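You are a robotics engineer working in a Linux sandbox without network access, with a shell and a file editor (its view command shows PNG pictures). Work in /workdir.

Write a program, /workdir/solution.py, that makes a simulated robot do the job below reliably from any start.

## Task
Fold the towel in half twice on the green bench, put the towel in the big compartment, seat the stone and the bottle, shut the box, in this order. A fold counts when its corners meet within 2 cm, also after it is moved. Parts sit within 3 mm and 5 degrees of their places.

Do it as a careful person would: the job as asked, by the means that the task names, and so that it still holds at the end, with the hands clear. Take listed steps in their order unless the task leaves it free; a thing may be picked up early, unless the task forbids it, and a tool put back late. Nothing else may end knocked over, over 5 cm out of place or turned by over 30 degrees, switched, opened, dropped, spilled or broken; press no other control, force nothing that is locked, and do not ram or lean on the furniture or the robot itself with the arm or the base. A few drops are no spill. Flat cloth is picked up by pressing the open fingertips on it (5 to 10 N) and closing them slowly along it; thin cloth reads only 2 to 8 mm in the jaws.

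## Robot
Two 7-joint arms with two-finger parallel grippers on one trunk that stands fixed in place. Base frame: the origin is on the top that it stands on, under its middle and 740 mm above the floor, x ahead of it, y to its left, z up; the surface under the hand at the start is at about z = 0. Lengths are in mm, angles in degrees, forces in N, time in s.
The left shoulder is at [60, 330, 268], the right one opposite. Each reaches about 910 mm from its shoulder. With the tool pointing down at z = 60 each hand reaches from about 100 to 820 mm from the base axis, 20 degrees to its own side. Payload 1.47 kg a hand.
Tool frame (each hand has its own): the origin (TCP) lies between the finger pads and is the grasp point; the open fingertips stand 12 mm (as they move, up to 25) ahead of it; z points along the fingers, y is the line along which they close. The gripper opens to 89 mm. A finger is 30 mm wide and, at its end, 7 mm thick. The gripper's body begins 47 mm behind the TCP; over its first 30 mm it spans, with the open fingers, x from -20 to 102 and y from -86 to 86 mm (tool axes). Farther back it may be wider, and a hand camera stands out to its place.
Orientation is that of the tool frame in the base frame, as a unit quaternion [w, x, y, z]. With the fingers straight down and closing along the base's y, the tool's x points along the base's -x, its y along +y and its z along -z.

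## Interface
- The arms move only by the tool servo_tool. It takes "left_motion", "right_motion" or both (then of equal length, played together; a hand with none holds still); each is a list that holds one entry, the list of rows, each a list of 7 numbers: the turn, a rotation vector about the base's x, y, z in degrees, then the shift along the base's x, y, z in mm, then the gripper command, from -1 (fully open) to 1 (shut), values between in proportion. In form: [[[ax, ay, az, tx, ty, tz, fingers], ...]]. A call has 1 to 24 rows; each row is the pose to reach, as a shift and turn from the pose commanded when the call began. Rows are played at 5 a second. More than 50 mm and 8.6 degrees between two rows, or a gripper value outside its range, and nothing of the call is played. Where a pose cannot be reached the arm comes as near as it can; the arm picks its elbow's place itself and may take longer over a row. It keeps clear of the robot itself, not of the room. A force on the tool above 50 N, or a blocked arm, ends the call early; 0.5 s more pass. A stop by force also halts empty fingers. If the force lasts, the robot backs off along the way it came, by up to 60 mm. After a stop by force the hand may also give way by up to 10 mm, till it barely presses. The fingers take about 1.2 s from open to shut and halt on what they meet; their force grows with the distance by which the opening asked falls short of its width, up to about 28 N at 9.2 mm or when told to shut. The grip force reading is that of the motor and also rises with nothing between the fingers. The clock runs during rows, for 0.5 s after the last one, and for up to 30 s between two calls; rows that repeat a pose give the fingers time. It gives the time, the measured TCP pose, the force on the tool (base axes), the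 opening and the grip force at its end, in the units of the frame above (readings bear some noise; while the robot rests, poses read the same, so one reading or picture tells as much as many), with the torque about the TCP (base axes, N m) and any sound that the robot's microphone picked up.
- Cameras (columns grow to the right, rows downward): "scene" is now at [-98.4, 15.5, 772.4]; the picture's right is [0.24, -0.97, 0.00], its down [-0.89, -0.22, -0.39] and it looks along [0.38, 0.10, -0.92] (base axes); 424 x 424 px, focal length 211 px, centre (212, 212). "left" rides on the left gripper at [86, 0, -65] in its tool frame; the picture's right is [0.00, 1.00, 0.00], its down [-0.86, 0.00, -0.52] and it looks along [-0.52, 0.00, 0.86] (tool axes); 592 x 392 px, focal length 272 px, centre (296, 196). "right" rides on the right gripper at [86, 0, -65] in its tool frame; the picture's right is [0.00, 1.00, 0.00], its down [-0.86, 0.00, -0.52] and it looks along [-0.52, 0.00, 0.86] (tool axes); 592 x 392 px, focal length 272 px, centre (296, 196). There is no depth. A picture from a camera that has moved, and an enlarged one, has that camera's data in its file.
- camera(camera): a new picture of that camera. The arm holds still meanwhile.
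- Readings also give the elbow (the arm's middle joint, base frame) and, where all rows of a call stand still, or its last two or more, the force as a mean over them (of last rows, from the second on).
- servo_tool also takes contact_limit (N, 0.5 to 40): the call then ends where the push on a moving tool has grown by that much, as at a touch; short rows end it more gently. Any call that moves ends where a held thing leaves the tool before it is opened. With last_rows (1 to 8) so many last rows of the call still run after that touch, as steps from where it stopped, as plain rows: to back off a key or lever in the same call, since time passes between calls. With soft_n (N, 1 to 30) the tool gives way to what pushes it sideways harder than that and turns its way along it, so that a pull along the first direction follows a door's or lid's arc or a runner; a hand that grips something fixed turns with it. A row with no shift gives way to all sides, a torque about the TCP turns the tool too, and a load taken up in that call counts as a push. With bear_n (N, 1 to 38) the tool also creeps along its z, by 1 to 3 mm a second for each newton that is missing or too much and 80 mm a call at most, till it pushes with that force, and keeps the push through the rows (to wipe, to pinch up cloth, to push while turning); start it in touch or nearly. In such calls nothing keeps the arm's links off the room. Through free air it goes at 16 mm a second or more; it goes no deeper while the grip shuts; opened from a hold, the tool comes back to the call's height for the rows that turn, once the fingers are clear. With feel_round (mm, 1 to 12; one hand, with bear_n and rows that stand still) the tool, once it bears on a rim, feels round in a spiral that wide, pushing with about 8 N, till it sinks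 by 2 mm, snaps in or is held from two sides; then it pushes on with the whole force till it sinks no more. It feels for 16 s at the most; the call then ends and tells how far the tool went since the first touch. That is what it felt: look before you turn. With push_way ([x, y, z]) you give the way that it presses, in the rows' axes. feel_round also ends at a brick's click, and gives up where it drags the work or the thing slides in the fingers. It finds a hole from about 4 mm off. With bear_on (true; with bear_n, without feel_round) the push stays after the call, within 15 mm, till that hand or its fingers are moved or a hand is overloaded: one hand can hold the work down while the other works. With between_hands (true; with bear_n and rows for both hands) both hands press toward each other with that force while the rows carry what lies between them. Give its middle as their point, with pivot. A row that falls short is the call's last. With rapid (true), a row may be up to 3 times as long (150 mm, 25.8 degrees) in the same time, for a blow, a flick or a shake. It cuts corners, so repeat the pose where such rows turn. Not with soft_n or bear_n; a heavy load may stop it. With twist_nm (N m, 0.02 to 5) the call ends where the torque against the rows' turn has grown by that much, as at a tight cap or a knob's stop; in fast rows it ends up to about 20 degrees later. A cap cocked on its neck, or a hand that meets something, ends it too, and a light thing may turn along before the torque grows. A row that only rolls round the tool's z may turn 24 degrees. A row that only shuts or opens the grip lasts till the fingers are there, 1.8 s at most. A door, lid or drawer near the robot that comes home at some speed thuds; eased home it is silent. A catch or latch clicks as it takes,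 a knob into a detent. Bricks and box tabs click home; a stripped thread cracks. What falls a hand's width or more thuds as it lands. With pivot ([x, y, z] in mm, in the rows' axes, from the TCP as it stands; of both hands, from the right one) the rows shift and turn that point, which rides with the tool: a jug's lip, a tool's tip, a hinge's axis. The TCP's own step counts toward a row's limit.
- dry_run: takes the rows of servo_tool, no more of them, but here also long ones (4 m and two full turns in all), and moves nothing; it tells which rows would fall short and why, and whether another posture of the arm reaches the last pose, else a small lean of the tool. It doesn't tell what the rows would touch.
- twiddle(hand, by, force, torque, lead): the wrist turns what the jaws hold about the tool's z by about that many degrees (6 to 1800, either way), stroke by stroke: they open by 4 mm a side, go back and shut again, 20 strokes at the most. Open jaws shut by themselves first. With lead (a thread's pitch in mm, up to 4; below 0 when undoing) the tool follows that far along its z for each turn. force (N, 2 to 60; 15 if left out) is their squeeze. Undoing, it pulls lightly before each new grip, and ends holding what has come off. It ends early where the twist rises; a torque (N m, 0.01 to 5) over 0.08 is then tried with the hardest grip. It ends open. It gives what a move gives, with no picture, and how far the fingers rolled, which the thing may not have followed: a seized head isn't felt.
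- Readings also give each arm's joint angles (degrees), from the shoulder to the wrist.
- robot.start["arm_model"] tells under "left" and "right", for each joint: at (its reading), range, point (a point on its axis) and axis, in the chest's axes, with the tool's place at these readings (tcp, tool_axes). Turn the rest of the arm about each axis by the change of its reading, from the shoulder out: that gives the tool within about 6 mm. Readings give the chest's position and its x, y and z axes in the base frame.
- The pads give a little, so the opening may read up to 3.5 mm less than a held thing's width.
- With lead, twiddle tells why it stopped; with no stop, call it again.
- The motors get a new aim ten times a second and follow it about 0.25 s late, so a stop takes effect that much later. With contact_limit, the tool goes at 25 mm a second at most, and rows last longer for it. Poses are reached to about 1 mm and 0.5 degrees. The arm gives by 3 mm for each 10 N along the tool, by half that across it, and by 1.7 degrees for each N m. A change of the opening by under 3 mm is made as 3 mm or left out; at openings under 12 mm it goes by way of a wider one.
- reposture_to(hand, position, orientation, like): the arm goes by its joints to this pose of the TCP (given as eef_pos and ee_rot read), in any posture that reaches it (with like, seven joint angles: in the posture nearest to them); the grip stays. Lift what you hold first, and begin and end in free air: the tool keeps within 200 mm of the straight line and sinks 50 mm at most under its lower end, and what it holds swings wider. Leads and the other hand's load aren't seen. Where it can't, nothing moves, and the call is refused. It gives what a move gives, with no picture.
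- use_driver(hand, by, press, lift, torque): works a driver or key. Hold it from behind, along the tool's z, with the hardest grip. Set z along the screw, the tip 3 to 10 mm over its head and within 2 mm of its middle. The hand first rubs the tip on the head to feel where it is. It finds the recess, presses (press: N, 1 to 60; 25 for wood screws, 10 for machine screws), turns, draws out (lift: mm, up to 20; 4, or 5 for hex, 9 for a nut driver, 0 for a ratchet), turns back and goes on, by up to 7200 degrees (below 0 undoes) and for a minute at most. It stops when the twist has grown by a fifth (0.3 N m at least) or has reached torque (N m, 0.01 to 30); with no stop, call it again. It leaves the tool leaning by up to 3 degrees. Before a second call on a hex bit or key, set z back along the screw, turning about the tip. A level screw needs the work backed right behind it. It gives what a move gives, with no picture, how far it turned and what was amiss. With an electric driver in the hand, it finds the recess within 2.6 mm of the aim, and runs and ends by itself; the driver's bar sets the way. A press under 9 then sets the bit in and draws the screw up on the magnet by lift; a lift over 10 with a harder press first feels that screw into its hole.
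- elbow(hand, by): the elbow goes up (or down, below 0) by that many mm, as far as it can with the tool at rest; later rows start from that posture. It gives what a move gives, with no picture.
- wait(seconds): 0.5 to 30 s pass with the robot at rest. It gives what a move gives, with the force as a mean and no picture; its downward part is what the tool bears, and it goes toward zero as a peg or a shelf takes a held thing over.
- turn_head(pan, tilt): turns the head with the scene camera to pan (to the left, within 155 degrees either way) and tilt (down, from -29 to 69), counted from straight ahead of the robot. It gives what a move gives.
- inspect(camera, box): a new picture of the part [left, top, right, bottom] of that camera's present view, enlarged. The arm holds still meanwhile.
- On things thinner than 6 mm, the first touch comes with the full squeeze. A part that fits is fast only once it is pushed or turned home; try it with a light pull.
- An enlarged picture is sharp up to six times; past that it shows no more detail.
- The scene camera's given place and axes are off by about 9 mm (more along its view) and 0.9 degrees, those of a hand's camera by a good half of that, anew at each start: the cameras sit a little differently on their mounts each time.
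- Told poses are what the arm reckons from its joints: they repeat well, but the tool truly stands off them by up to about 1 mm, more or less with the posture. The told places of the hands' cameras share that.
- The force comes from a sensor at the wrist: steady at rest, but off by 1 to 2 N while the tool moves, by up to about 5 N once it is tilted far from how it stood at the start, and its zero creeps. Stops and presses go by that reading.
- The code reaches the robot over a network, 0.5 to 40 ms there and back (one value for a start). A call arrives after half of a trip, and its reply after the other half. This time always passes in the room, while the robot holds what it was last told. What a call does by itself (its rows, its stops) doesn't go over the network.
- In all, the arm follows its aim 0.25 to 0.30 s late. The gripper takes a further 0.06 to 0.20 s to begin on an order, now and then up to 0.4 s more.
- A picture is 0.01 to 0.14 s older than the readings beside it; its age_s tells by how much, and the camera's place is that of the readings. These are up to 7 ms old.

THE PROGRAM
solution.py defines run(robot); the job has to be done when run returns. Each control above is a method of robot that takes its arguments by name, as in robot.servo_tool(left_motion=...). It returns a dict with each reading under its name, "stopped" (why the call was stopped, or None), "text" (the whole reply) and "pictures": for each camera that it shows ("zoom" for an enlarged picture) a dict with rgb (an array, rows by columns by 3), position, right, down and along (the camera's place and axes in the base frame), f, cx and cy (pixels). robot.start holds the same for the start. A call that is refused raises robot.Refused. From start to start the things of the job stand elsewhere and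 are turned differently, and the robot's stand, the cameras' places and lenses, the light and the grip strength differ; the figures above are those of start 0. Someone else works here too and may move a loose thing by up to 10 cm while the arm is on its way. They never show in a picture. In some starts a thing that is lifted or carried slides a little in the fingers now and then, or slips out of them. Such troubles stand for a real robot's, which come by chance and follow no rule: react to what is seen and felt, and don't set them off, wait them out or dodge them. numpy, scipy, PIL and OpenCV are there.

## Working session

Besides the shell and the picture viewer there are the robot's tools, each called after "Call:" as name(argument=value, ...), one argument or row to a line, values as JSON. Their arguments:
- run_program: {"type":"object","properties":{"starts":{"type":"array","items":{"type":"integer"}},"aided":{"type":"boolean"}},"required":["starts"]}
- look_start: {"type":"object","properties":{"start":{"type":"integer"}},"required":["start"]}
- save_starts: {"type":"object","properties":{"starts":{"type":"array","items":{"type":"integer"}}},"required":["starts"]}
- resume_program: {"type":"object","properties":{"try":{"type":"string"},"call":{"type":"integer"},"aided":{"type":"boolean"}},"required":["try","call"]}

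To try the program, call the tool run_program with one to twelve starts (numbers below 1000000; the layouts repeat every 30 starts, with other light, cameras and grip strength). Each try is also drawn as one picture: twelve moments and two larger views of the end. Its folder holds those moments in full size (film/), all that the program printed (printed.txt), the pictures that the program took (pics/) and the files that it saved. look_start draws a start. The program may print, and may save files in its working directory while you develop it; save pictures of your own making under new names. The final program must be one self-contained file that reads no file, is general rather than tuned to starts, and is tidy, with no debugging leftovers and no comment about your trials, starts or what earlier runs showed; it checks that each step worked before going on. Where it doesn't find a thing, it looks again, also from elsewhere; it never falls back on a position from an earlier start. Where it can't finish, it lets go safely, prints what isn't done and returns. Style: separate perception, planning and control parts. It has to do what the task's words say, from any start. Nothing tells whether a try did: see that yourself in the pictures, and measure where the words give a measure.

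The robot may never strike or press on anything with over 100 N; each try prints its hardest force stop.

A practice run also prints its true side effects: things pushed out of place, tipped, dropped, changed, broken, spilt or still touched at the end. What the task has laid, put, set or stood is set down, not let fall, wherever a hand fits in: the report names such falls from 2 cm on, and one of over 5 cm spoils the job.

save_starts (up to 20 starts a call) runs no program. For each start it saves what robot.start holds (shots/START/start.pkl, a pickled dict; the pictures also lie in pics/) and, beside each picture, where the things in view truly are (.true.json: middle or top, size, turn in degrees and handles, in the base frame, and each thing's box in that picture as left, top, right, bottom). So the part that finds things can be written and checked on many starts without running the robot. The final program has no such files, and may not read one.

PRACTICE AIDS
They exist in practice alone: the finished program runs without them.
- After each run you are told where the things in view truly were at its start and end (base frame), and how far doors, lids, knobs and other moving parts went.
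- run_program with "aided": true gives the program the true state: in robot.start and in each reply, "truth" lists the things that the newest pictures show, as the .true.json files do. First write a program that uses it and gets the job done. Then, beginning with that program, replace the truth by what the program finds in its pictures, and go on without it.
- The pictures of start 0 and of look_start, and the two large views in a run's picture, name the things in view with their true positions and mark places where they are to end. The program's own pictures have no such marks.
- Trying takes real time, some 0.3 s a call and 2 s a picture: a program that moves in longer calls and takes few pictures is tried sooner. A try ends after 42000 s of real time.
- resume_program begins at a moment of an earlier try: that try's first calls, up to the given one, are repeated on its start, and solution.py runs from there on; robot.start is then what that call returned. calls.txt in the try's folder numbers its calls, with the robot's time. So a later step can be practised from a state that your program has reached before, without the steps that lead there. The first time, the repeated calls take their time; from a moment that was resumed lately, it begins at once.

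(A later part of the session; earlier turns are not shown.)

```bash
cd /workdir && cat src/j_folder.py; cat dev/tail.py dev/cloth.py dev/res.py
```

```text
HALVE_LENGTH, FLIP_LENGTH = 152.0, 156.5


class Folder:
    """Handles the towel."""

    def __init__(self, place, packer):
        self.place, self.arms, self.eyes, self.packer = place, place.arms, place.eyes, packer
        self.planner = StrokePlanner(place.room, place.things["box"])
        self.stance = self.state = None
        self.failed_bites = []

    @property
    def hands(self):
        return [jaw.hand for jaw in self.stance]

    @property
    def joints(self):
        return {hand: self.arms.joints(hand) for hand in self.hands}

    @property
    def span(self):
        return norm(self.state[0, :2] - self.state[-1, :2])

    @property
    def holding(self):
        return [self.arms.opening[hand] < 1 and self.arms.width(hand) > 0.8 for hand in self.hands]

    def _check_grip(self):
        if not all(self.holding):
            raise Trouble("the towel is not in the fingers")

    def _see(self, hand):
        return Towel([self.eyes.look(hand)], self.place.bench)

    def _play(self, states, openings=None, **options):
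        openings = [self.arms.opening[self.hands[0]]] * len(states) if openings is None else openings
        paths = {jaw.hand: [jaw.pose(state[index], max(opening, 3.0)) for state, opening in zip(states, openings)]
                 for index, jaw in enumerate(self.stance)}
        touched = self.arms.play(paths, dict.fromkeys(paths, openings), may_slip=True, **options)
        self.state = states[-1].copy()
        return touched

    def _glide(self, states, step, settle=0, **options):
        return self._play([*glide([self.state, *states], step), *[states[-1]] * settle], **options)

    def _at_height(self, height):
        return np.c_[self.state[:, :3], np.full(len(self.state), height), self.state[:, 4]]

    def _choose(self, holds):
        """The best course for one of the holds, with the loose things taken out of its way."""
        place = self.place
        holds = [replace(hold, cost=hold.cost + 25 * sum(norm(bite[:2] - spot) < 30 for bite in hold.bites for spot in self.failed_bites))
                 for hold in holds]
        self.planner.mind(place.room)
        for course in self.planner.courses(holds):
            approach = plan_approach(course, place.room.without(*SEATS))
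            if approach:
                for name in SEATS:
                    self._clear(name, course)
                return course, approach
        raise Trouble("the hands do not get at the towel")

    def _clear(self, name, course):
        place = self.place
        berth = BERTH[name] if course.stroke.kind in ("spread", "halve") else BERTH[name] / 4
        for _ in range(6):
            if name not in place.things or course.sweeps(place.towel, place.things[name].prism.lattice(15)).min() > berth:
                return
            with contextlib.suppress(Trouble):
                place.measure(name)
                self.packer.put_aside(name, lambda thing: plan_parking(thing, course, place.towel, place.room))

    def _touch(self, frames, rub):
        """Brings the fingertips down on the cloth."""
        self._glide([rub.state(frames, rub.first, 44.0)], 20.0, settle=1)
        self._glide([rub.state(frames, rub.first)], 6.0, contact_limit=6.0)
        tips = [self.arms.pose(jaw.hand).point - jaw.pose(state, rub.first).point for jaw, state in zip(self.stance, self.state)]
        if np.max(tips, axis=0)[2] > 14:
            raise Trouble("the fingers met something under the towel")

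    def _rub(self, frames, rub):
        self._play([rub.state(frames, opening) for opening in rub.openings], rub.openings, bear_n=rub.force)

    def _bite(self, course, approach):
        arms, place, rub, frames = self.arms, self.place, BITES[course.stroke.kind], course.carry[0][:, :3]
        place.rest(other(approach[0][0]))
        place.rise(approach[0][0])
        arms.grip({hand: rub.first for hand, _ in approach})
        self.failed_bites += list(frames[:, :2])
        for hand, joints in approach:
            place.go(hand, joints)
        self.stance, self.state = course.stance, course.carry[0] + [0, 0, 0, 75.0, 0]
        arms.move({jaw.hand: jaw.pose(state, rub.first) for jaw, state in zip(self.stance, self.state)}, step=20.0)
        self._touch(frames, rub)
        if not place.towel.is_seen_by(self.eyes.look(self.hands[0])):
            raise Trouble("the towel is not where it was")
        self._rub(frames, rub)
        self._play([self.state] * 2)
        note("bitten", [(arms.width(hand), arms.reply[hand + "_gripper_force"]) for hand in self.hands])
        self._check_grip()
        if max(map(arms.width, self.hands)) > 20:
            raise Trouble("the fingers hold more than cloth")
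        self.failed_bites = []

    def _stretch(self, most):
        """Draws the jaws apart till the edge is taut. Returns their span, or None if it stays slack."""
        start, room = self.state, self.planner.room
        spans = np.arange(most, self.span, -12.0)
        span = next((span for span in spans if way_margin(self.stance, self.joints, [start, widened(start, span)], room) > 0), None)
        if span is None or not self._glide([widened(start, span)], 1.8, contact_limit=3.0):
            return None
        tips = [self.arms.pose(hand).outward([0, 0, tip_length(3.0)])[:2] for hand in self.hands]
        self.state = widened(start, norm(tips[0] - tips[1]) - 2.0)
        self.arms.move({jaw.hand: jaw.pose(state) for jaw, state in zip(self.stance, self.state)}, may_slip=True)
        return norm(tips[0] - tips[1])

    def _course_for_span(self, course):
        """Stretches the held edge. Returns the course that suits how long it turns out to be."""
        stroke = course.stroke
        span = self._stretch(FULL_SPAN + 19)
        note("span", span)
        if stroke.kind == "halve" and span and span > FULL_SPAN - 11:
            return course
        held, end = self.span, 1 if sum(stroke.offsets) >= 0 else -1
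        for width, length in itertools.product([width for width in SPANS[::-1] if width < held + 25], (325.0, 240.0)):
            start = widened(self.state, min(width, held))
            onward = self.planner.onward(spreading(width, end, length), self.stance, [self.state, start], self.joints)
            if onward:
                self._glide([widened(state, min(width, held)) for state in onward.carry[1:]], 32.0, settle=2)
                return onward
        return course

    def _land(self, landing, edges, target):
        """Lays the held edge down so that the lower half, from its `edges` to the crease, has the `target` length."""
        back = np.sign(direction(edges[0][2]) @ direction(landing[0, 2]))
        for tries_left in (2, 1, 0):
            self._glide([np.c_[placed(landing, 15.0 * back), landing[:, 3:] + [28.0, 0]], landing], 14.0, settle=1)
            self._check_grip()
            towels = [self._see(hand) for hand in self.hands]
            excess = np.array([-towel.edge_ahead(placed(edge, 0.0, 0.0, 180), 40.0) - target for towel, edge in zip(towels, edges)])
            note("LANDED", excess + target, [round(towel.edge_ahead(edge, 60.0), 1) for towel, edge in zip(towels, edges)])
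            if np.abs(excess).max() < (2.0 if len(edges) == 1 else 99) or not tries_left:
                return
            self._glide([np.c_[placed(landing, 15.0 * back), landing[:, 3:] + [28.0, 0]]], 14.0)
            landing = widened(np.c_[placed(landing, 2 * back * excess.clip(-10, 10)[:, None] * -1), landing[:, 3:]], self.span)

    def _halve(self, course):
        """Lays the lower half on the bench and the held edge on its edge."""
        station, span = course.station, self.span
        self._glide([widened(state, span) for state in course.lay[:-1]], 24.0, settle=1)
        corners = [self._see(hand).corner_near(placed(station, 0.0, side * HALF_SIDE)[:2], station[2] - 45 * side, 75.0)
                   for hand, side in zip(self.hands, (1, -1))]
        note("resting", [corner and (corner.point, round(corner.merit, 2)) for corner in corners])
        if None in corners:
            self._glide([widened(course.lay[-1], span)], 20.0)
            raise Trouble("the lower corners of the towel do not lie flat")
        left, right = (corner.point for corner in corners)
        station = np.r_[(left + right) / 2, station[2] + wrap(heading(left_of(right - left)) - station[2])]
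        tw("aim", station)
        self._land(widened(HALVE.state(station, *HALVE.way[-1]), span), HALVE.state(station, 0.0, 0.0)[:, :3], HALVE_LENGTH)
        return station

    def _flip(self, course):
        """Lays the held end on the other one and wipes it flat."""
        stroke, station = course.stroke, course.station
        side = np.sign(stroke.offsets[0])
        tips = self._see(self.hands[0]).square_corner(placed(station, stroke.length, 0.0, 135 * side))
        note("flip shift", tips[:2] - placed(station, stroke.length)[:2])
        station = placed(np.r_[tips[:2], station[2]], -stroke.length)
        tw("aim", placed(station, stroke.length))
        self._land(stroke.state(station, *stroke.way[-1]), [placed(station, stroke.length, *stroke.offsets, 180)], FLIP_LENGTH)
        self._release(50.0)
        for inside in (120.0, 85.0):
            self.eyes.look(self.hands[0]); tw("wipe", placed(station, stroke.length))
            frames = stroke.state(station, stroke.length - inside + 10.0, 0.0)[:, :3]
            self._glide([WIPE.state(frames, WIPE.first, 70.0)], 30.0)
            self._play([self.state], [WIPE.first])
            self._touch(frames, WIPE)
            self._rub(frames, WIPE)
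            self._glide([self._at_height(70.0)], 20.0)
        return station

    def _release(self, opening):
        self._play([self.state] * 5, np.linspace(0, opening, 6)[1:])
        self._glide([self._at_height(70.0)], 15.0)

    def _lay(self, course):
        """Lays the hanging towel down. Returns the stroke that was made and the frame at which it was."""
        if course.stroke.span and all(self.holding):
            course = self._course_for_span(course)
        if course.stroke.kind in ("halve", "flip") and all(self.holding):
            return course.stroke, (self._halve if course.stroke is HALVE else self._flip)(course)
        self._glide([widened(state, min(self.span, course.stroke.span + 10)) for state in course.lay], 20.0, settle=1)
        self._check_grip()
        return course.stroke, course.station

    def let_go(self, opening=56.0):
        """Opens the fingers close over whatever is under them and takes the hands up."""
        arms = self.arms
        if not self.stance:
            return
        for hand in itertools.compress(self.hands, self.holding):
            if arms.aim[hand].point[2] > 60:
                with contextlib.suppress(Trouble):
                    arms.move({hand: arms.aim[hand].at(50.0)}, step=10.0, may_slip=True, contact_limit=6.0)
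        hands, self.stance = self.hands, None
        arms.grip({hand: max(opening, arms.opening[hand]) for hand in hands}, rows=4)
        middle = np.mean([arms.aim[hand].point for hand in hands], axis=0)
        with contextlib.suppress(Trouble):
            arms.move({hand: arms.aim[hand].shifted(max(100 - middle[2], 1.0) * UP) for hand in hands}, step=20.0, may_slip=True)
            arms.move({hand: arms.aim[hand].shifted(25 * UP + 20 * unit(arms.aim[hand].point - middle)) for hand in hands}, may_slip=True)

    def make(self, holds):
        """Makes the stroke of the best of these holds. Returns it with the frame at which the towel was laid."""
        course, approach = self._choose(holds)
        note("COURSE", course.stroke, course.stance, course.cost, course.carry[0][:, :3].round().tolist(), course.station)
        try:
            self._bite(course, approach)
            self._glide(course.carry[1:], 32.0, settle=2)
            return self._lay(course)
        finally:
            self.let_go(30.0 if course.stroke is STOW else 56.0)
import sys, time, pickle, traceback, functools
np.set_printoptions(precision=1, suppress=True, linewidth=220)
_S = dict(t0=time.time(), truth={}, n=0, place=None, calls=0)
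def note(*a):
    p = _S['place']
    with open('log.txt', 'a') as f: print(f"[{_S['calls']} {p.arms.reply['time'] if p else 0:.0f}s]", *[round(float(x), 2) if isinstance(x, (float, np.floating)) else x for x in a], file=f)
class Spy:
    def __init__(s, r): s.r = r; s.start = r.start; s.Refused = r.Refused
    def __getattr__(s, k):
        def call(**kw):
            _S['calls'] += 1
            out = getattr(s.r, k)(**kw)
            for t in out.get('truth') or []: _S['truth'][t['name']] = t
            if out['stopped'] and 'as much as' not in out['stopped']: note('STOP', k, out['stopped'])
            for l in out['text'].split('\n'):
                if 'sound' in l or 'thud' in l or 'heard' in l or 'reach' in l: note('TEXT', l)
            if k in ('camera', 'inspect'):
                p = _S['place']; pic = list(out['pictures'].values())[0]; m = p.eyes.mounts[kw['camera']]
                pickle.dump(dict(pic=pic, cam=kw['camera'], mount=np.median(m, 0) if m else np.zeros(6), truth=out.get('truth'), tool={h: (p.arms.pose(h).point, p.arms.pose(h).axes, p.arms.width(h)) for h in HANDS}), open(f"v{_S['calls']:03d}.pkl", 'wb'))
                pk = _S.get('packer')
                if pk and pk.name and out.get('truth'):
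                    t = [t for t in out['truth'] if t['name'] == NAMES[pk.name]]
                    if t:
                        t = t[0]; c = pk.held.pose.outward([0, 0, t['size'][2] / 2])
                        note('INHAND', pk.name, (np.array(t['centre']) - c) @ p.arms.pose(pk.hand).axes, 'yaw', 0 if pk.name == 'bottle' else wrap(t['yaw'] - pk.held.yaw, 180), 'tilt', t['tilt'], 'w', p.arms.width(pk.hand))
            return out
        return call
NAMES = {'box': 'cleaning kit box', 'lid': 'kit box lid', 'stone': 'oilstone', 'bottle': 'dropper bottle'}
def brief(x):
    if isinstance(x, Thing): return f"{x.name}@{x.pose.point} {x.yaw:.1f}{'' if x.upright else ' lying'}"
    if isinstance(x, Carry): return f"carry {x.hand} to {x.goal.point} worth {x.worth:.0f}"
    if isinstance(x, (tuple, list)): return '(' + ','.join(brief(y) for y in x) + ')'
    if isinstance(x, (float, np.floating)): return f'{x:.2f}'
    if isinstance(x, (str, int, bool, np.bool_, np.ndarray)) or x is None: return str(x)
    return '.'
def trace(owner, name):
    f = owner[name] if isinstance(owner, dict) else getattr(owner, name)
    @functools.wraps(f)
    def g(*a, **k):
        t = time.process_time(); out = f(*a, **k); note(name, *[x for x in a if isinstance(x, str)], '->', brief(out), f'cpu {time.process_time()-t:.1f}'); return out
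    owner.__setitem__(name, g) if isinstance(owner, dict) else setattr(owner, name, g)
def _init(s, *a):
    Exception.__init__(s, *a); note('TROUBLE', *a); _S.setdefault('troubles', []).append(str(a[0])[:60])
Trouble.__init__ = _init
def KK(): return np.array(_S['truth']['towel']['own_corners'], float)
def tw(tag, frame=None):
    t = _S['truth'].get('towel')
    if t:
        K = KK(); D = np.sort(norm(K[:, None] - K)[np.triu_indices(4, 1)]).round().astype(int).tolist()
        L = K if frame is None else np.c_[Rect(frame[:2], frame[2], (0, 0)).inward(K), K[:, 2]]
        note('TOWEL', tag, 'open', t['lies_open'], 'top', t['top_z'], L.round().astype(int).tolist(), 'dist', D)
        return D
def keep(place, stroke=None, station=None):
    pickle.dump(dict(bench=vars(place.bench), wall=place.wall, things={n: vars(t.pose) for n, t in place.things.items()}, mounts=place.eyes.mounts, stroke=stroke and (vars(stroke), station)), open(f"s{_S['calls']:03d}.pkl", 'wb'))
trace(globals(), 'plan_parking')
def run(robot):
    place = _S['place'] = Workplace(Spy(robot)); hist = []
    try:
        place.survey(); note('bench', place.bench, place.wall, brief(list(place.things.values())))
        packer = _S['packer'] = Packer(place); folder = Folder(place, packer)
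        near = stroke = station = None
        for k in range(10):
            try:
                towel = place.find_towel(near); near = towel.prism.centre; keep(place, stroke, station)
                D = tw('seen ' + (stroke.kind if stroke else ''), stroke and (placed(station, stroke.length) if stroke.kind == 'flip' else station))
                if stroke and stroke.kind != 'spread':
                    hist.append(D[1] if stroke.kind == 'halve' else D[5])
                    for p in ([placed(station, stroke.length - 20, stroke.offsets[0] / 3)] if stroke.kind == 'flip' else [placed(station, 20., s * 130) for s in (1, -1)]):
                        place.look_at(at_height(p[:2], 0.), 250.); note('CLOSEUP', stroke.kind, p)
                holds = stroke and stroke.kind != 'spread' and folded_holds(towel, stroke, station) or unfolding_holds(towel)
                stroke = None
                stroke, station = folder.make(holds); hist.append(stroke.kind)
                near = placed(station, 225., *stroke.offsets)[:2] if stroke.kind == 'flip' else placed(station, stroke.sheet.centre[0])[:2]
                if stroke.kind == 'stow':
                    place.look_at(at_height(station[:2], 20.), 300.); hist.append(tw('stowed', station)[5]); keep(place, stroke, station); break
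            except Trouble as e: hist.append(str(e)[:30]); near = stroke = None
        print('DONE', hist)
    except Exception: note(traceback.format_exc()); print(traceback.format_exc()[-300:], hist)
import os, json, fcntl
def pop_variant():
    with open('/workdir/dev/queue.json', 'r+') as f:
        fcntl.flock(f, fcntl.LOCK_EX); q = json.load(f); v = q.pop(0); f.seek(0); f.truncate(); json.dump(q, f)
    return v
def restore(robot, path):
    d = pickle.load(open('/workdir/runs/' + path, 'rb'))
    place = _S['place'] = Workplace(Spy(robot))
    place.bench, place.wall = Rect(**d['bench']), d['wall']
    place.things = {n: Thing(n, Pose(**p)) for n, p in d['things'].items()}
    place.eyes.mounts = d['mounts']
    for t in robot.start.get('truth') or []: _S['truth'][t['name']] = t
    return place, d['stroke'] and (Stroke(**d['stroke'][0]), d['stroke'][1])
def keep(place, stroke=None, station=None):
    pickle.dump(dict(bench=vars(place.bench), wall=place.wall, things={n: vars(t.pose) for n, t in place.things.items()}, mounts=place.eyes.mounts, stroke=stroke and (vars(stroke), station)), open(f"s{_S['calls']:03d}.pkl", 'wb'))
def KK(): return np.array(_S['truth']['towel']['own_corners'], float)
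def tw(tag, frame=None, out=print):
    t = _S['truth'].get('towel'); K = KK(); D = norm(K[:, None] - K)
    L = K if frame is None else np.c_[Rect(frame[:2], frame[2], (0, 0)).inward(K), K[:, 2]]
    out(tag, 'top', int(t['top_z']), str(L.round().astype(int).tolist()).replace(' ', ''), *np.sort(D[np.triu_indices(4, 1)]).round().astype(int)[[1, 5]])
FILM = []
def snap(place, hand, box=None, tag=''):
    r = place.arms.robot
    out = r.inspect(camera=hand, box=box) if box else r.camera(camera=hand)
    im = np.ascontiguousarray(list(out['pictures'].values())[0]['rgb']).astype(np.uint8)
    im = cv2.resize(im, (int(im.shape[1] * 300 / im.shape[0]), 300), interpolation=cv2.INTER_AREA)
    cv2.putText(im, tag, (4, 14), 0, 0.5, (255, 255, 0)); FILM.append(im)
    ims = FILM + [np.zeros_like(FILM[0])] * (-len(FILM) % 4); w = max(i.shape[1] for i in ims)
    ims = [np.pad(i, ((0, 0), (0, w - i.shape[1]), (0, 0))) for i in ims]
    cv2.imwrite('strip.png', np.vstack([np.hstack(ims[i:i + 4]) for i in range(0, len(ims), 4)])[..., ::-1])
```

```bash
cd /workdir && cat src/f_route.py; cat dev/p1.py dev/seen.py dev/views.py dev/e11.py dev/e12.py; sed -n 1,200p dev/e10.py
```

```text
@dataclass
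class Room:
    """What the arms have to keep clear of: walls as (point, inward normal), named prisms, refused (hand, joints)."""
    bench: Rect
    walls: list
    prisms: dict
    refused: list = field(default_factory=list)

    def without(self, *names):
        return replace(self, prisms={name: prism for name, prism in self.prisms.items() if name not in names})

    def with_open_box(self):
        """The same room with the four walls of the box in place of its whole body."""
        box = self.prisms["box"]
        length, width = box.size
        sides = [((end * (length - BOX_WALL) / 2, 0), (BOX_WALL, width)) for end in (-1, 1)]
        sides += [((0, end * (width - BOX_WALL) / 2), (length, BOX_WALL)) for end in (-1, 1)]
        walls = {index: Rect(box.outward(middle), box.yaw, size, box.height) for index, (middle, size) in enumerate(sides)}
        return replace(self, prisms={**self.without("box").prisms, **walls})

    def clearance(self, points):
        """How far points on the bench lie from its edge and from all that stands on it."""
        return np.min([-self.bench.distance(points)] + [prism.distance(points) for prism in [*self.prisms.values(), *FEET]], 0)


def posture_gap(hand, joints, room, other_joints, opening=FULL_OPENING, load=None):
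    """Least distance of a travelling arm from everything; `load` has points of a held thing, in tool axes."""
    tool = arm_chain(hand, joints)[2]
    prisms = [*room.prisms.values(), *FEET, disc((0, 0), 2000.0, HULLS["box"][:, 2].max())]
    gaps = [room_gap(hand, joints, room.walls), things_gap(tool, gripper_points(opening), prisms),
            arms_gap({hand: joints, other(hand): other_joints})]
    if load is not None:
        walls = [Rect(point - 500 * normal, heading(normal), (1000, 4000), 2000.0) for point, normal in room.walls]
        gaps.append(things_gap(tool, load, prisms + walls + [disc((-30, 0), 50, 500)]))
        points = tool.point[..., None, :] + load[::2] @ np.swapaxes(tool.axes, -1, -2)
        for arm, posture, last in ((hand, joints, 3), (other(hand), other_joints, 6)):
            distances = norm(points[..., None, :] - arm_spheres(arm, posture)[..., None, SPHERE_JOINTS <= last, :])
            gaps.append((distances - SPHERE_RADII[SPHERE_JOINTS <= last]).min((-1, -2)))
    return np.min(gaps, axis=0)


def posture_margin(hand, joints, room, opening=FULL_OPENING):
    """How far a posture is from those that the robot cannot or will not take beside the resting other arm."""
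    spheres = arm_spheres(hand, joints)[..., WRIST_SPHERES, :]
    margins = [3 * (joint_slack(joints) - 3), reach_slack(joints), room_gap(hand, joints, room.walls) - 13,
               things_gap(arm_chain(hand, joints)[2], gripper_points(opening), FEET[2:4]) - 21,
               arms_gap({hand: joints, other(hand): resting_posture(other(hand))}) - 32, 3 * (joints[..., 5] - 6)]
    for prism in [*room.prisms.values(), disc((0, 0), 2000.0)]:
        gaps = np.maximum(prism.distance(spheres), spheres[..., 2] - prism.height) - SPHERE_RADII[WRIST_SPHERES]
        margins.append(3 * gaps.min(-1))
    margins += [3 * (np.abs(joints - posture).max(-1) - 12) for arm, posture in room.refused if arm == hand]
    return np.nan_to_num(np.min(margins, axis=0), nan=-99.0)


def tucked_posture(hand, swing, radius, height, wrist):
    point = at_height(SHOULDER[hand][:2] + radius * direction(swing), height)
    joints = upright_posture(hand, Pose(point, tool_axes(swing + 180)))
    joints[[0, 6]] = swing, wrist
    return joints


def leg_is_plain(hand, postures):
    """Whether the tool stays so near its straight line that the arm takes this leg as it is."""
    points = arm_chain(hand, postures)[2].point
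    line = points[-1] - points[0]
    along = ((points - points[0]) @ line / max(line @ line, 1.0)).clip(0, 1)[:, None]
    sag = min(points[0, 2], points[-1, 2]) - points[:, 2].min()
    return norm(points - points[0] - along * line).max() < 160.0 and sag < 35.0


def find_route(hand, start, goal, gap_of, room):
    """Postures to pass on the way to `goal` so that `gap_of` stays wide, or None."""
    wanted = min(35.0, gap_of(start) - 3.0, gap_of(goal) - 3.0)
    routes = [[]]
    for parts in ([0.5], [0.0], [1.0], [0.0, 1.0], [0.25, 0.75], [0.0, 0.5, 1.0], [0.0, 0.33, 0.67, 1.0]):
        for radius, height in itertools.product((430, 340, 260, 210), (180, 300, 420)):
            between = [start + (goal - start) * part for part in parts]
            routes.append([tucked_posture(hand, joints[0], radius, height, joints[6]) for joints in between])
    routes = [[start, *route, goal] for route in routes]
    best, best_gap = None, min(8.0, wanted)
    for route in sorted(routes, key=lambda route: (np.abs(np.diff(route, axis=0)).max(1) + 35).sum()):
        legs = [np.linspace(a, b, int(np.abs(b - a)[:6].max() / 3 + abs(b[6] - a[6]) / 12) + 3)
                for a, b in zip(route, route[1:])]
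        gap = gap_of(np.concatenate(legs)).min()
        if gap > best_gap - 1e-6 and all(leg_is_plain(hand, leg) for leg in legs) and all(
                posture_margin(hand, posture, room) > 0 for posture in route[1:-1]):
            best, best_gap = route[1:], gap
            if gap >= wanted:
                break
    return best


def resting_posture(hand):
    side = 1 if hand == "left" else -1
    return tucked_posture(hand, side * 55.0, 320.0, 260.0, 0.0)
from views import *
from fake import room_of
from maps2 import base,P
import time
def draw_course(im,c,col):
    cv2.polylines(im,[P(np.array([placed(c.station,*p)[:2] for p in c.stroke.sheet.corners()]))],True,col,1) if c.stroke.kind!='stow' else 0
    for j,a,b in zip(c.stance,c.carry[0],c.lay[-1]): cv2.circle(im,P(b[:2]),2,col,-1 if j.hand=='left' else 1)
def name(c): return f"{c.stroke.kind}:{c.cost:.0f} "+','.join(f'{j.hand[0]}{j.side:+d}/{j.lean:.0f}' for j in c.stance)
if __name__=='__main__':
  ims=[]
  for s in map(int,sys.argv[1:]):
    room,th=room_of(s); im=base(s,room); t=things_of(s)['towel']; t0=time.time()
    pl=StrokePlanner(room,th['box']); pl.mind(room); C=np.array(t['centre'][:2])
    holds=[Hold(spreading(LEAST_SPAN,e),[placed(np.r_[C,a],-65,o) for o in (44,-44)]) for a in range(0,360,45) for e in (1,-1)]
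    out=[]
    for col in ((255,0,0),(0,0,255),(200,0,200),(0,0,0)):
        c=next(pl.courses(holds),None)
        if c is None: out.append('NONE'); break
        out.append(name(c)+f' ({time.time()-t0:.0f}s)'); draw_course(im,c,col); holds=c.stroke.next_holds(c.station)
    print(s,' | '.join(out),flush=True); ims.append(im)
  save(ims,4)
from views import *
import re, lib
lib.note=lambda *a:None
def seen_states(r):
    """(call, views, state, bites, label)"""
    L=open(f'/workdir/runs/{r}/log.txt').read().split('\n'); out=[]
    vs=sorted(int(os.path.basename(f)[1:4]) for f in glob.glob(f'/workdir/runs/{r}/v*.pkl'))
    for f in sorted(glob.glob(f'/workdir/runs/{r}/s*.pkl')):
        n=int(os.path.basename(f)[1:4]); st=pickle.load(open(f,'rb'))
        i=[k for k,l in enumerate(L) if l.startswith(f'[{n} ') and 'TOWEL seen' in l]
        nxt=None
        for l in L[i[0]+1:] if i else []:
            if 'TOWEL seen' in l: break
            if 'COURSE' in l: nxt=l; break
        bites=eval(re.search(r'(\[\[.*\]\])',nxt)[1]) if nxt else []
        kind=re.search(r"kind='(\w+)'",nxt)[1] if nxt else ''
        out.append((n,[load(f'/workdir/runs/{r}/v{n:03d}.pkl')],st,bites,kind))
    return out
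def top(v,c,half=230,cell=1.25):
    g=Grid(c,half,cell); im=np.ascontiguousarray(np.clip(g.show(v,v.rgb,1.5)*1.3,0,255).astype(np.uint8)[::-1]); H=im.shape[0]
    def P(p): q=g.cells(np.asarray(p,float)); q[...,1]=H-1-q[...,1]; return q.round().astype(np.int32) if q.ndim>1 else tuple(int(x) for x in q.round())
    return im,P
if __name__=='__main__':
  ims=[]
  for r in sys.argv[1:]:
    for n,views,st,bites,kind in seen_states(r):
        try: T=Towel(views,Rect(**st['bench']))
        except Trouble: continue
        im,P=top(views[0],T.prism.centre,cell=1.55)
        for c in T.corners[:5]: cv2.circle(im,P(c.point),3,(0,255,255)); cv2.putText(im,f'{c.merit:.1f}'[1:],P(c.point),0,0.4,(255,255,255))
        for k in views[0].truth.get('towel',{}).get('own_corners',[]): cv2.circle(im,P(k),2,(255,255,0),-1)
        for b in bites: cv2.line(im,P(placed(np.array(b),-20)[:2]),P(placed(np.array(b),20)[:2]),(0,0,255),2)
        cv2.putText(im,f'{r[9:]}:{n} {kind}',(3,14),0,0.5,(255,255,0)); ims.append(im)
  save(ims,5)
from truth import *
import pickle,glob,sys,os
np.set_printoptions(precision=2,suppress=True,linewidth=200)
def load(f):
    d=pickle.load(open(f,'rb')); v=View(d['pic'],d['mount']); v.d=d
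    v.truth={t['name']:t for t in d['truth'] or []}
    v.tool={h:Pose(np.array(p),np.array(a)) for h,(p,a,w) in d['tool'].items()}; v.width={h:w for h,(p,a,w) in d['tool'].items()}
    v.cam=d['cam']; v.file=f
    return v
def run_views(r):
    return [load(f) for f in sorted(glob.glob(f'/workdir/runs/{r}/v*.pkl'))]
def true_thing(v,n):
    t=v.truth.get(NAMES[n])
    return t and Thing(n,standing(t['centre'],t['yaw'],t['centre'][2]-t['size'][2]/2))
def save(ims,cols=3,out='/workdir/dev/m.png'):
    h=max(i.shape[0] for i in ims); w=max(i.shape[1] for i in ims)
    ims=[np.pad(i,((0,h-i.shape[0]),(0,w-i.shape[1]),(0,0))) for i in ims]
    while len(ims)%cols: ims.append(np.zeros_like(ims[0]))
    cv2.imwrite(out,np.vstack([np.hstack(ims[i:i+cols]) for i in range(0,len(ims),cols)])[...,::-1])
def run(robot):
  try:
    V = pop_variant()
    place, _ = restore(robot, V.get('state', '039_start19/s096.pkl')); arms = place.arms
    place.eyes.look('scene'); T = place.find_towel(KK()[:, :2].mean(0))
    c = KK()[:, :2].mean(0); ref = np.r_[c, 0.]; tw('pre', ref); print(c, place.room.prisms['box'])
    for start, moves in V['drags']:
        c = KK()[:, :2].mean(0); best = None
        for yaw in range(0, 180, 30):
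            states = [np.r_[c + start + np.array(m[:2]), yaw + m[2], 0., 0.][None] for m in [(0, 0, 0)] + moves]
            m, jaw = best_jaw(place, states)
            if best is None or m > best[0]: best = m, jaw, states
        m, jaw, states = best; hand = jaw.hand; f = mk(place, (jaw,)); rub = Rub(V.get('W', 88.), V.get('W', 88.), 0., 0., V.get('F', 6.))
        over(place, f, states[0][:, :3], rub.first); f._touch(states[0][:, :3], rub); t0 = arms.reply['time']
        f._play([states[0] + [0, 0, 0, 2, 0]] * 3, bear_n=rub.force)
        for s in states[1:]:
            f._glide([s], V.get('step', 12.), settle=1, bear_n=rub.force); snap(place, hand); tw('moved', s[0, :3]); print(arms.force(hand), arms.reply['time'] - t0)
        f.let_go(); place.find_towel(KK()[:, :2].mean(0)); snap(place, [h for h in HANDS if np.abs(arms.joints(h) - resting_posture(h)).max() > 3][0])
  except Exception: print(traceback.format_exc()[-400:])
def enl(place, hand, centre, radius):
    whole = place.eyes.look(hand); pixels = whole.project(drum(radius, 0, 20) + at_height(centre, 0.0))
    size = np.array(whole.rgb.shape[1::-1]); box = [int(v) for v in (*pixels.min(0).clip(0, size), *pixels.max(0).clip(0, size))]
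    out = place.arms.robot.inspect(camera=hand, box=box); print(_S['calls'], box, out['pictures']['zoom']['rgb'].shape, end=' ')
def run(robot):
  try:
    place = _S['place'] = Workplace(Spy(robot)); place.survey(); T = place.find_towel(); arms = place.arms; keep(place)
    hand = [h for h in HANDS if np.abs(arms.joints(h) - resting_posture(h)).max() > 3][0]
    goals = [arms.aim[hand].shifted(at_height(140 * direction(a), 0.)) for a in range(0, 360, 30)]
    Q = np.array([follow(hand, arms.joints(hand), straight(arms.aim[hand], g))[-1] for g in goals])
    m = np.minimum(posture_margin(hand, Q, place.room), 15) - np.array([norm(g.outward([86, 0, -65])[:2] - T.prism.centre) for g in goals]) / 30
    for r in (200., 120.): enl(place, hand, T.prism.centre, r)
    arms.move({hand: goals[m.argmax()]}, settle=2)
    for r in (200., 120.): enl(place, hand, T.prism.centre, r)
  except Exception: print(traceback.format_exc()[-400:])
def mk(place, stance):
    f = Folder.__new__(Folder); f.place, f.arms, f.eyes, f.stance = place, place.arms, place.eyes, stance; return f
def best_jaw(place, states, room=None):
    room = room or place.room.without('towel'); out = []
    for jaw in [Jaw(h, s) for h in HANDS for s in (1, -1)]:
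        q = upright_posture(jaw.hand, jaw.pose(states[0][0]))
        if not np.isnan(q).any(): out.append((way_margin((jaw,), {jaw.hand: q}, states, room), jaw))
    return max(out, key=lambda o: o[0], default=(-999, None))
def over(place, f, frames, W):
    jaw = f.stance[0]; hand = jaw.hand
    place.rest(other(hand)); place.rise(hand); place.arms.grip({hand: W}); f.state = np.c_[frames, [90.], [0.]]; place.travel(hand, jaw.pose(f.state[0], W))
def level(f, fr, rub, share=0.):
    arms, hand = f.arms, f.hands[0]; out = []
    f._glide([rub.state(fr, rub.first, 30.0)], 20.0, settle=3); m0 = np.array(arms.reply[hand + '_moment']); f0 = arms.force(hand)
    f._glide([rub.state(fr, rub.first, 3.)], 6.0, contact_limit=6.0)
    for k in range(5):
        f._play([rub.state(fr, rub.first, 3. if k == 0 else 0.)] * 4, bear_n=rub.force)
        F = arms.force(hand) - f0; M = 1000 * (np.array(arms.reply[hand + '_moment']) - m0) - np.cross(-tip_length(rub.first) * UP, F)
        e = M[:2] @ left_of(direction(fr[0, 2])) / max(F[2], 2) / (rub.first / 2 + 3.5); out.append((round(rub.heel, 2), round(float(e), 2), round(float(F[2]))))
        if abs(e - share) < 0.2: break
        rub = replace(rub, heel=rub.heel - 0.6 * float(np.clip(e - share, -1.2, 1.2)))
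    print('level', out); return rub
def pinch(place, f, ref, rub, V):
    arms, hand = place.arms, f.hands[0]; lo, hi = V.get('ok', (2.9, 4.5))
    for k in range(V.get('tries', 4)):
        fr = placed(ref, (0, 4, -4, 6, -6)[k], (0, 12, -12, 6, -6)[k])[None]
        rub = level(f, fr, rub, V.get('share', 0.)); ws = rub.openings[3:]; f._play([rub.state(fr, w, 0.) for w in ws], ws, bear_n=rub.force)
        f._play([f._at_height(4.)] * 3); place.eyes.look(hand); tw(f'bit {arms.width(hand)}', ref)
        if lo < arms.width(hand) < hi or k == V.get('tries', 4) - 1: break
        zoom(place, hand, arms.pose(hand).point, 30., 'jam')
        ws = rub.openings[:1:-1]; f._play([rub.state(fr, w, 1.) for w in ws], ws, bear_n=V.get('rF', 5.)); f._glide([f._at_height(44.)], 20.); place.eyes.look(hand); tw('undone', ref)
    snap(place, hand, None, 'bit'); f._play([f.state])
def ridge(place, ref, V, tag=''):
    arms = place.arms; rub = Rub(V.get('W', 60.), 0., V.get('drift', 0.), V.get('h', 0.), V.get('F', 8.))
    S = lambda a, z, t=0.: np.r_[placed(ref, a), z, t][None]
    way = [S(*k) for k in V['way']]; m, jaw = best_jaw(place, [S(0, 0), *way]); hand = jaw.hand; f = mk(place, (jaw,)); print(jaw, round(m))
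    over(place, f, ref[None], rub.first); cam = other(hand); target = at_height(placed(ref, 40.)[:2], 70.)
    c = V.get('side', 1) and side_cam(place, cam, target, ref[2] + 90 * V.get('az', 1), arms.joints(hand), 380.)
    if c is None or not V.get('side', 1): cam = 'scene'; place.eyes.look(cam)
    pinch(place, f, ref, rub, V)
    for part in V['parts']:
        if len(part) > 2: f._play(way[part[0]:part[1]] + way[part[1] - 1:part[1]], rapid=True)
        else: f._glide(way[part[0]:part[1]], V.get('step', 16.), settle=1)
        zoom(place, cam, target, 150., str(part)); tw(str(part), ref)
    ws = np.linspace(0, V.get('rel', 50.), 6)[1:]; s = f.state; f._play([np.c_[placed(s, w / 2), s[:, 3:]] for w in ws], ws); f._glide([f._at_height(70.)], 15.); snap(place, hand, None, 'rel'); tw('rel', ref); f.let_go()
def run(robot):
  try:
    V = pop_variant()
    place, (stroke, station) = restore(robot, V.get('state', '068_start19/s035.pkl')); arms = place.arms
    T = place.towel = Towel([place.eyes.look(V.get('cam', 'right'))], place.bench)
    K = KK(); near, far = ([2, 3], [0, 1])[::V.get('end', 1)]
    a, b = K[near, :2].mean(0), K[far, :2].mean(0); side = np.sign((T.prism.centre - a) @ left_of(b - a))
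    ref = placed(np.r_[(a + b) / 2, heading(b - a)], 0., side * V.get('inset', 70.)); tw('pre', ref)
    ridge(place, ref, V)
    place.find_towel(placed(ref, 70.)[:2]); keep(place, stroke, station); snap(place, [h for h in HANDS if np.abs(arms.joints(h) - resting_posture(h)).max() > 3][0]); print('calls', _S['calls'], ref)
  except Exception: print(traceback.format_exc()[-400:])
```

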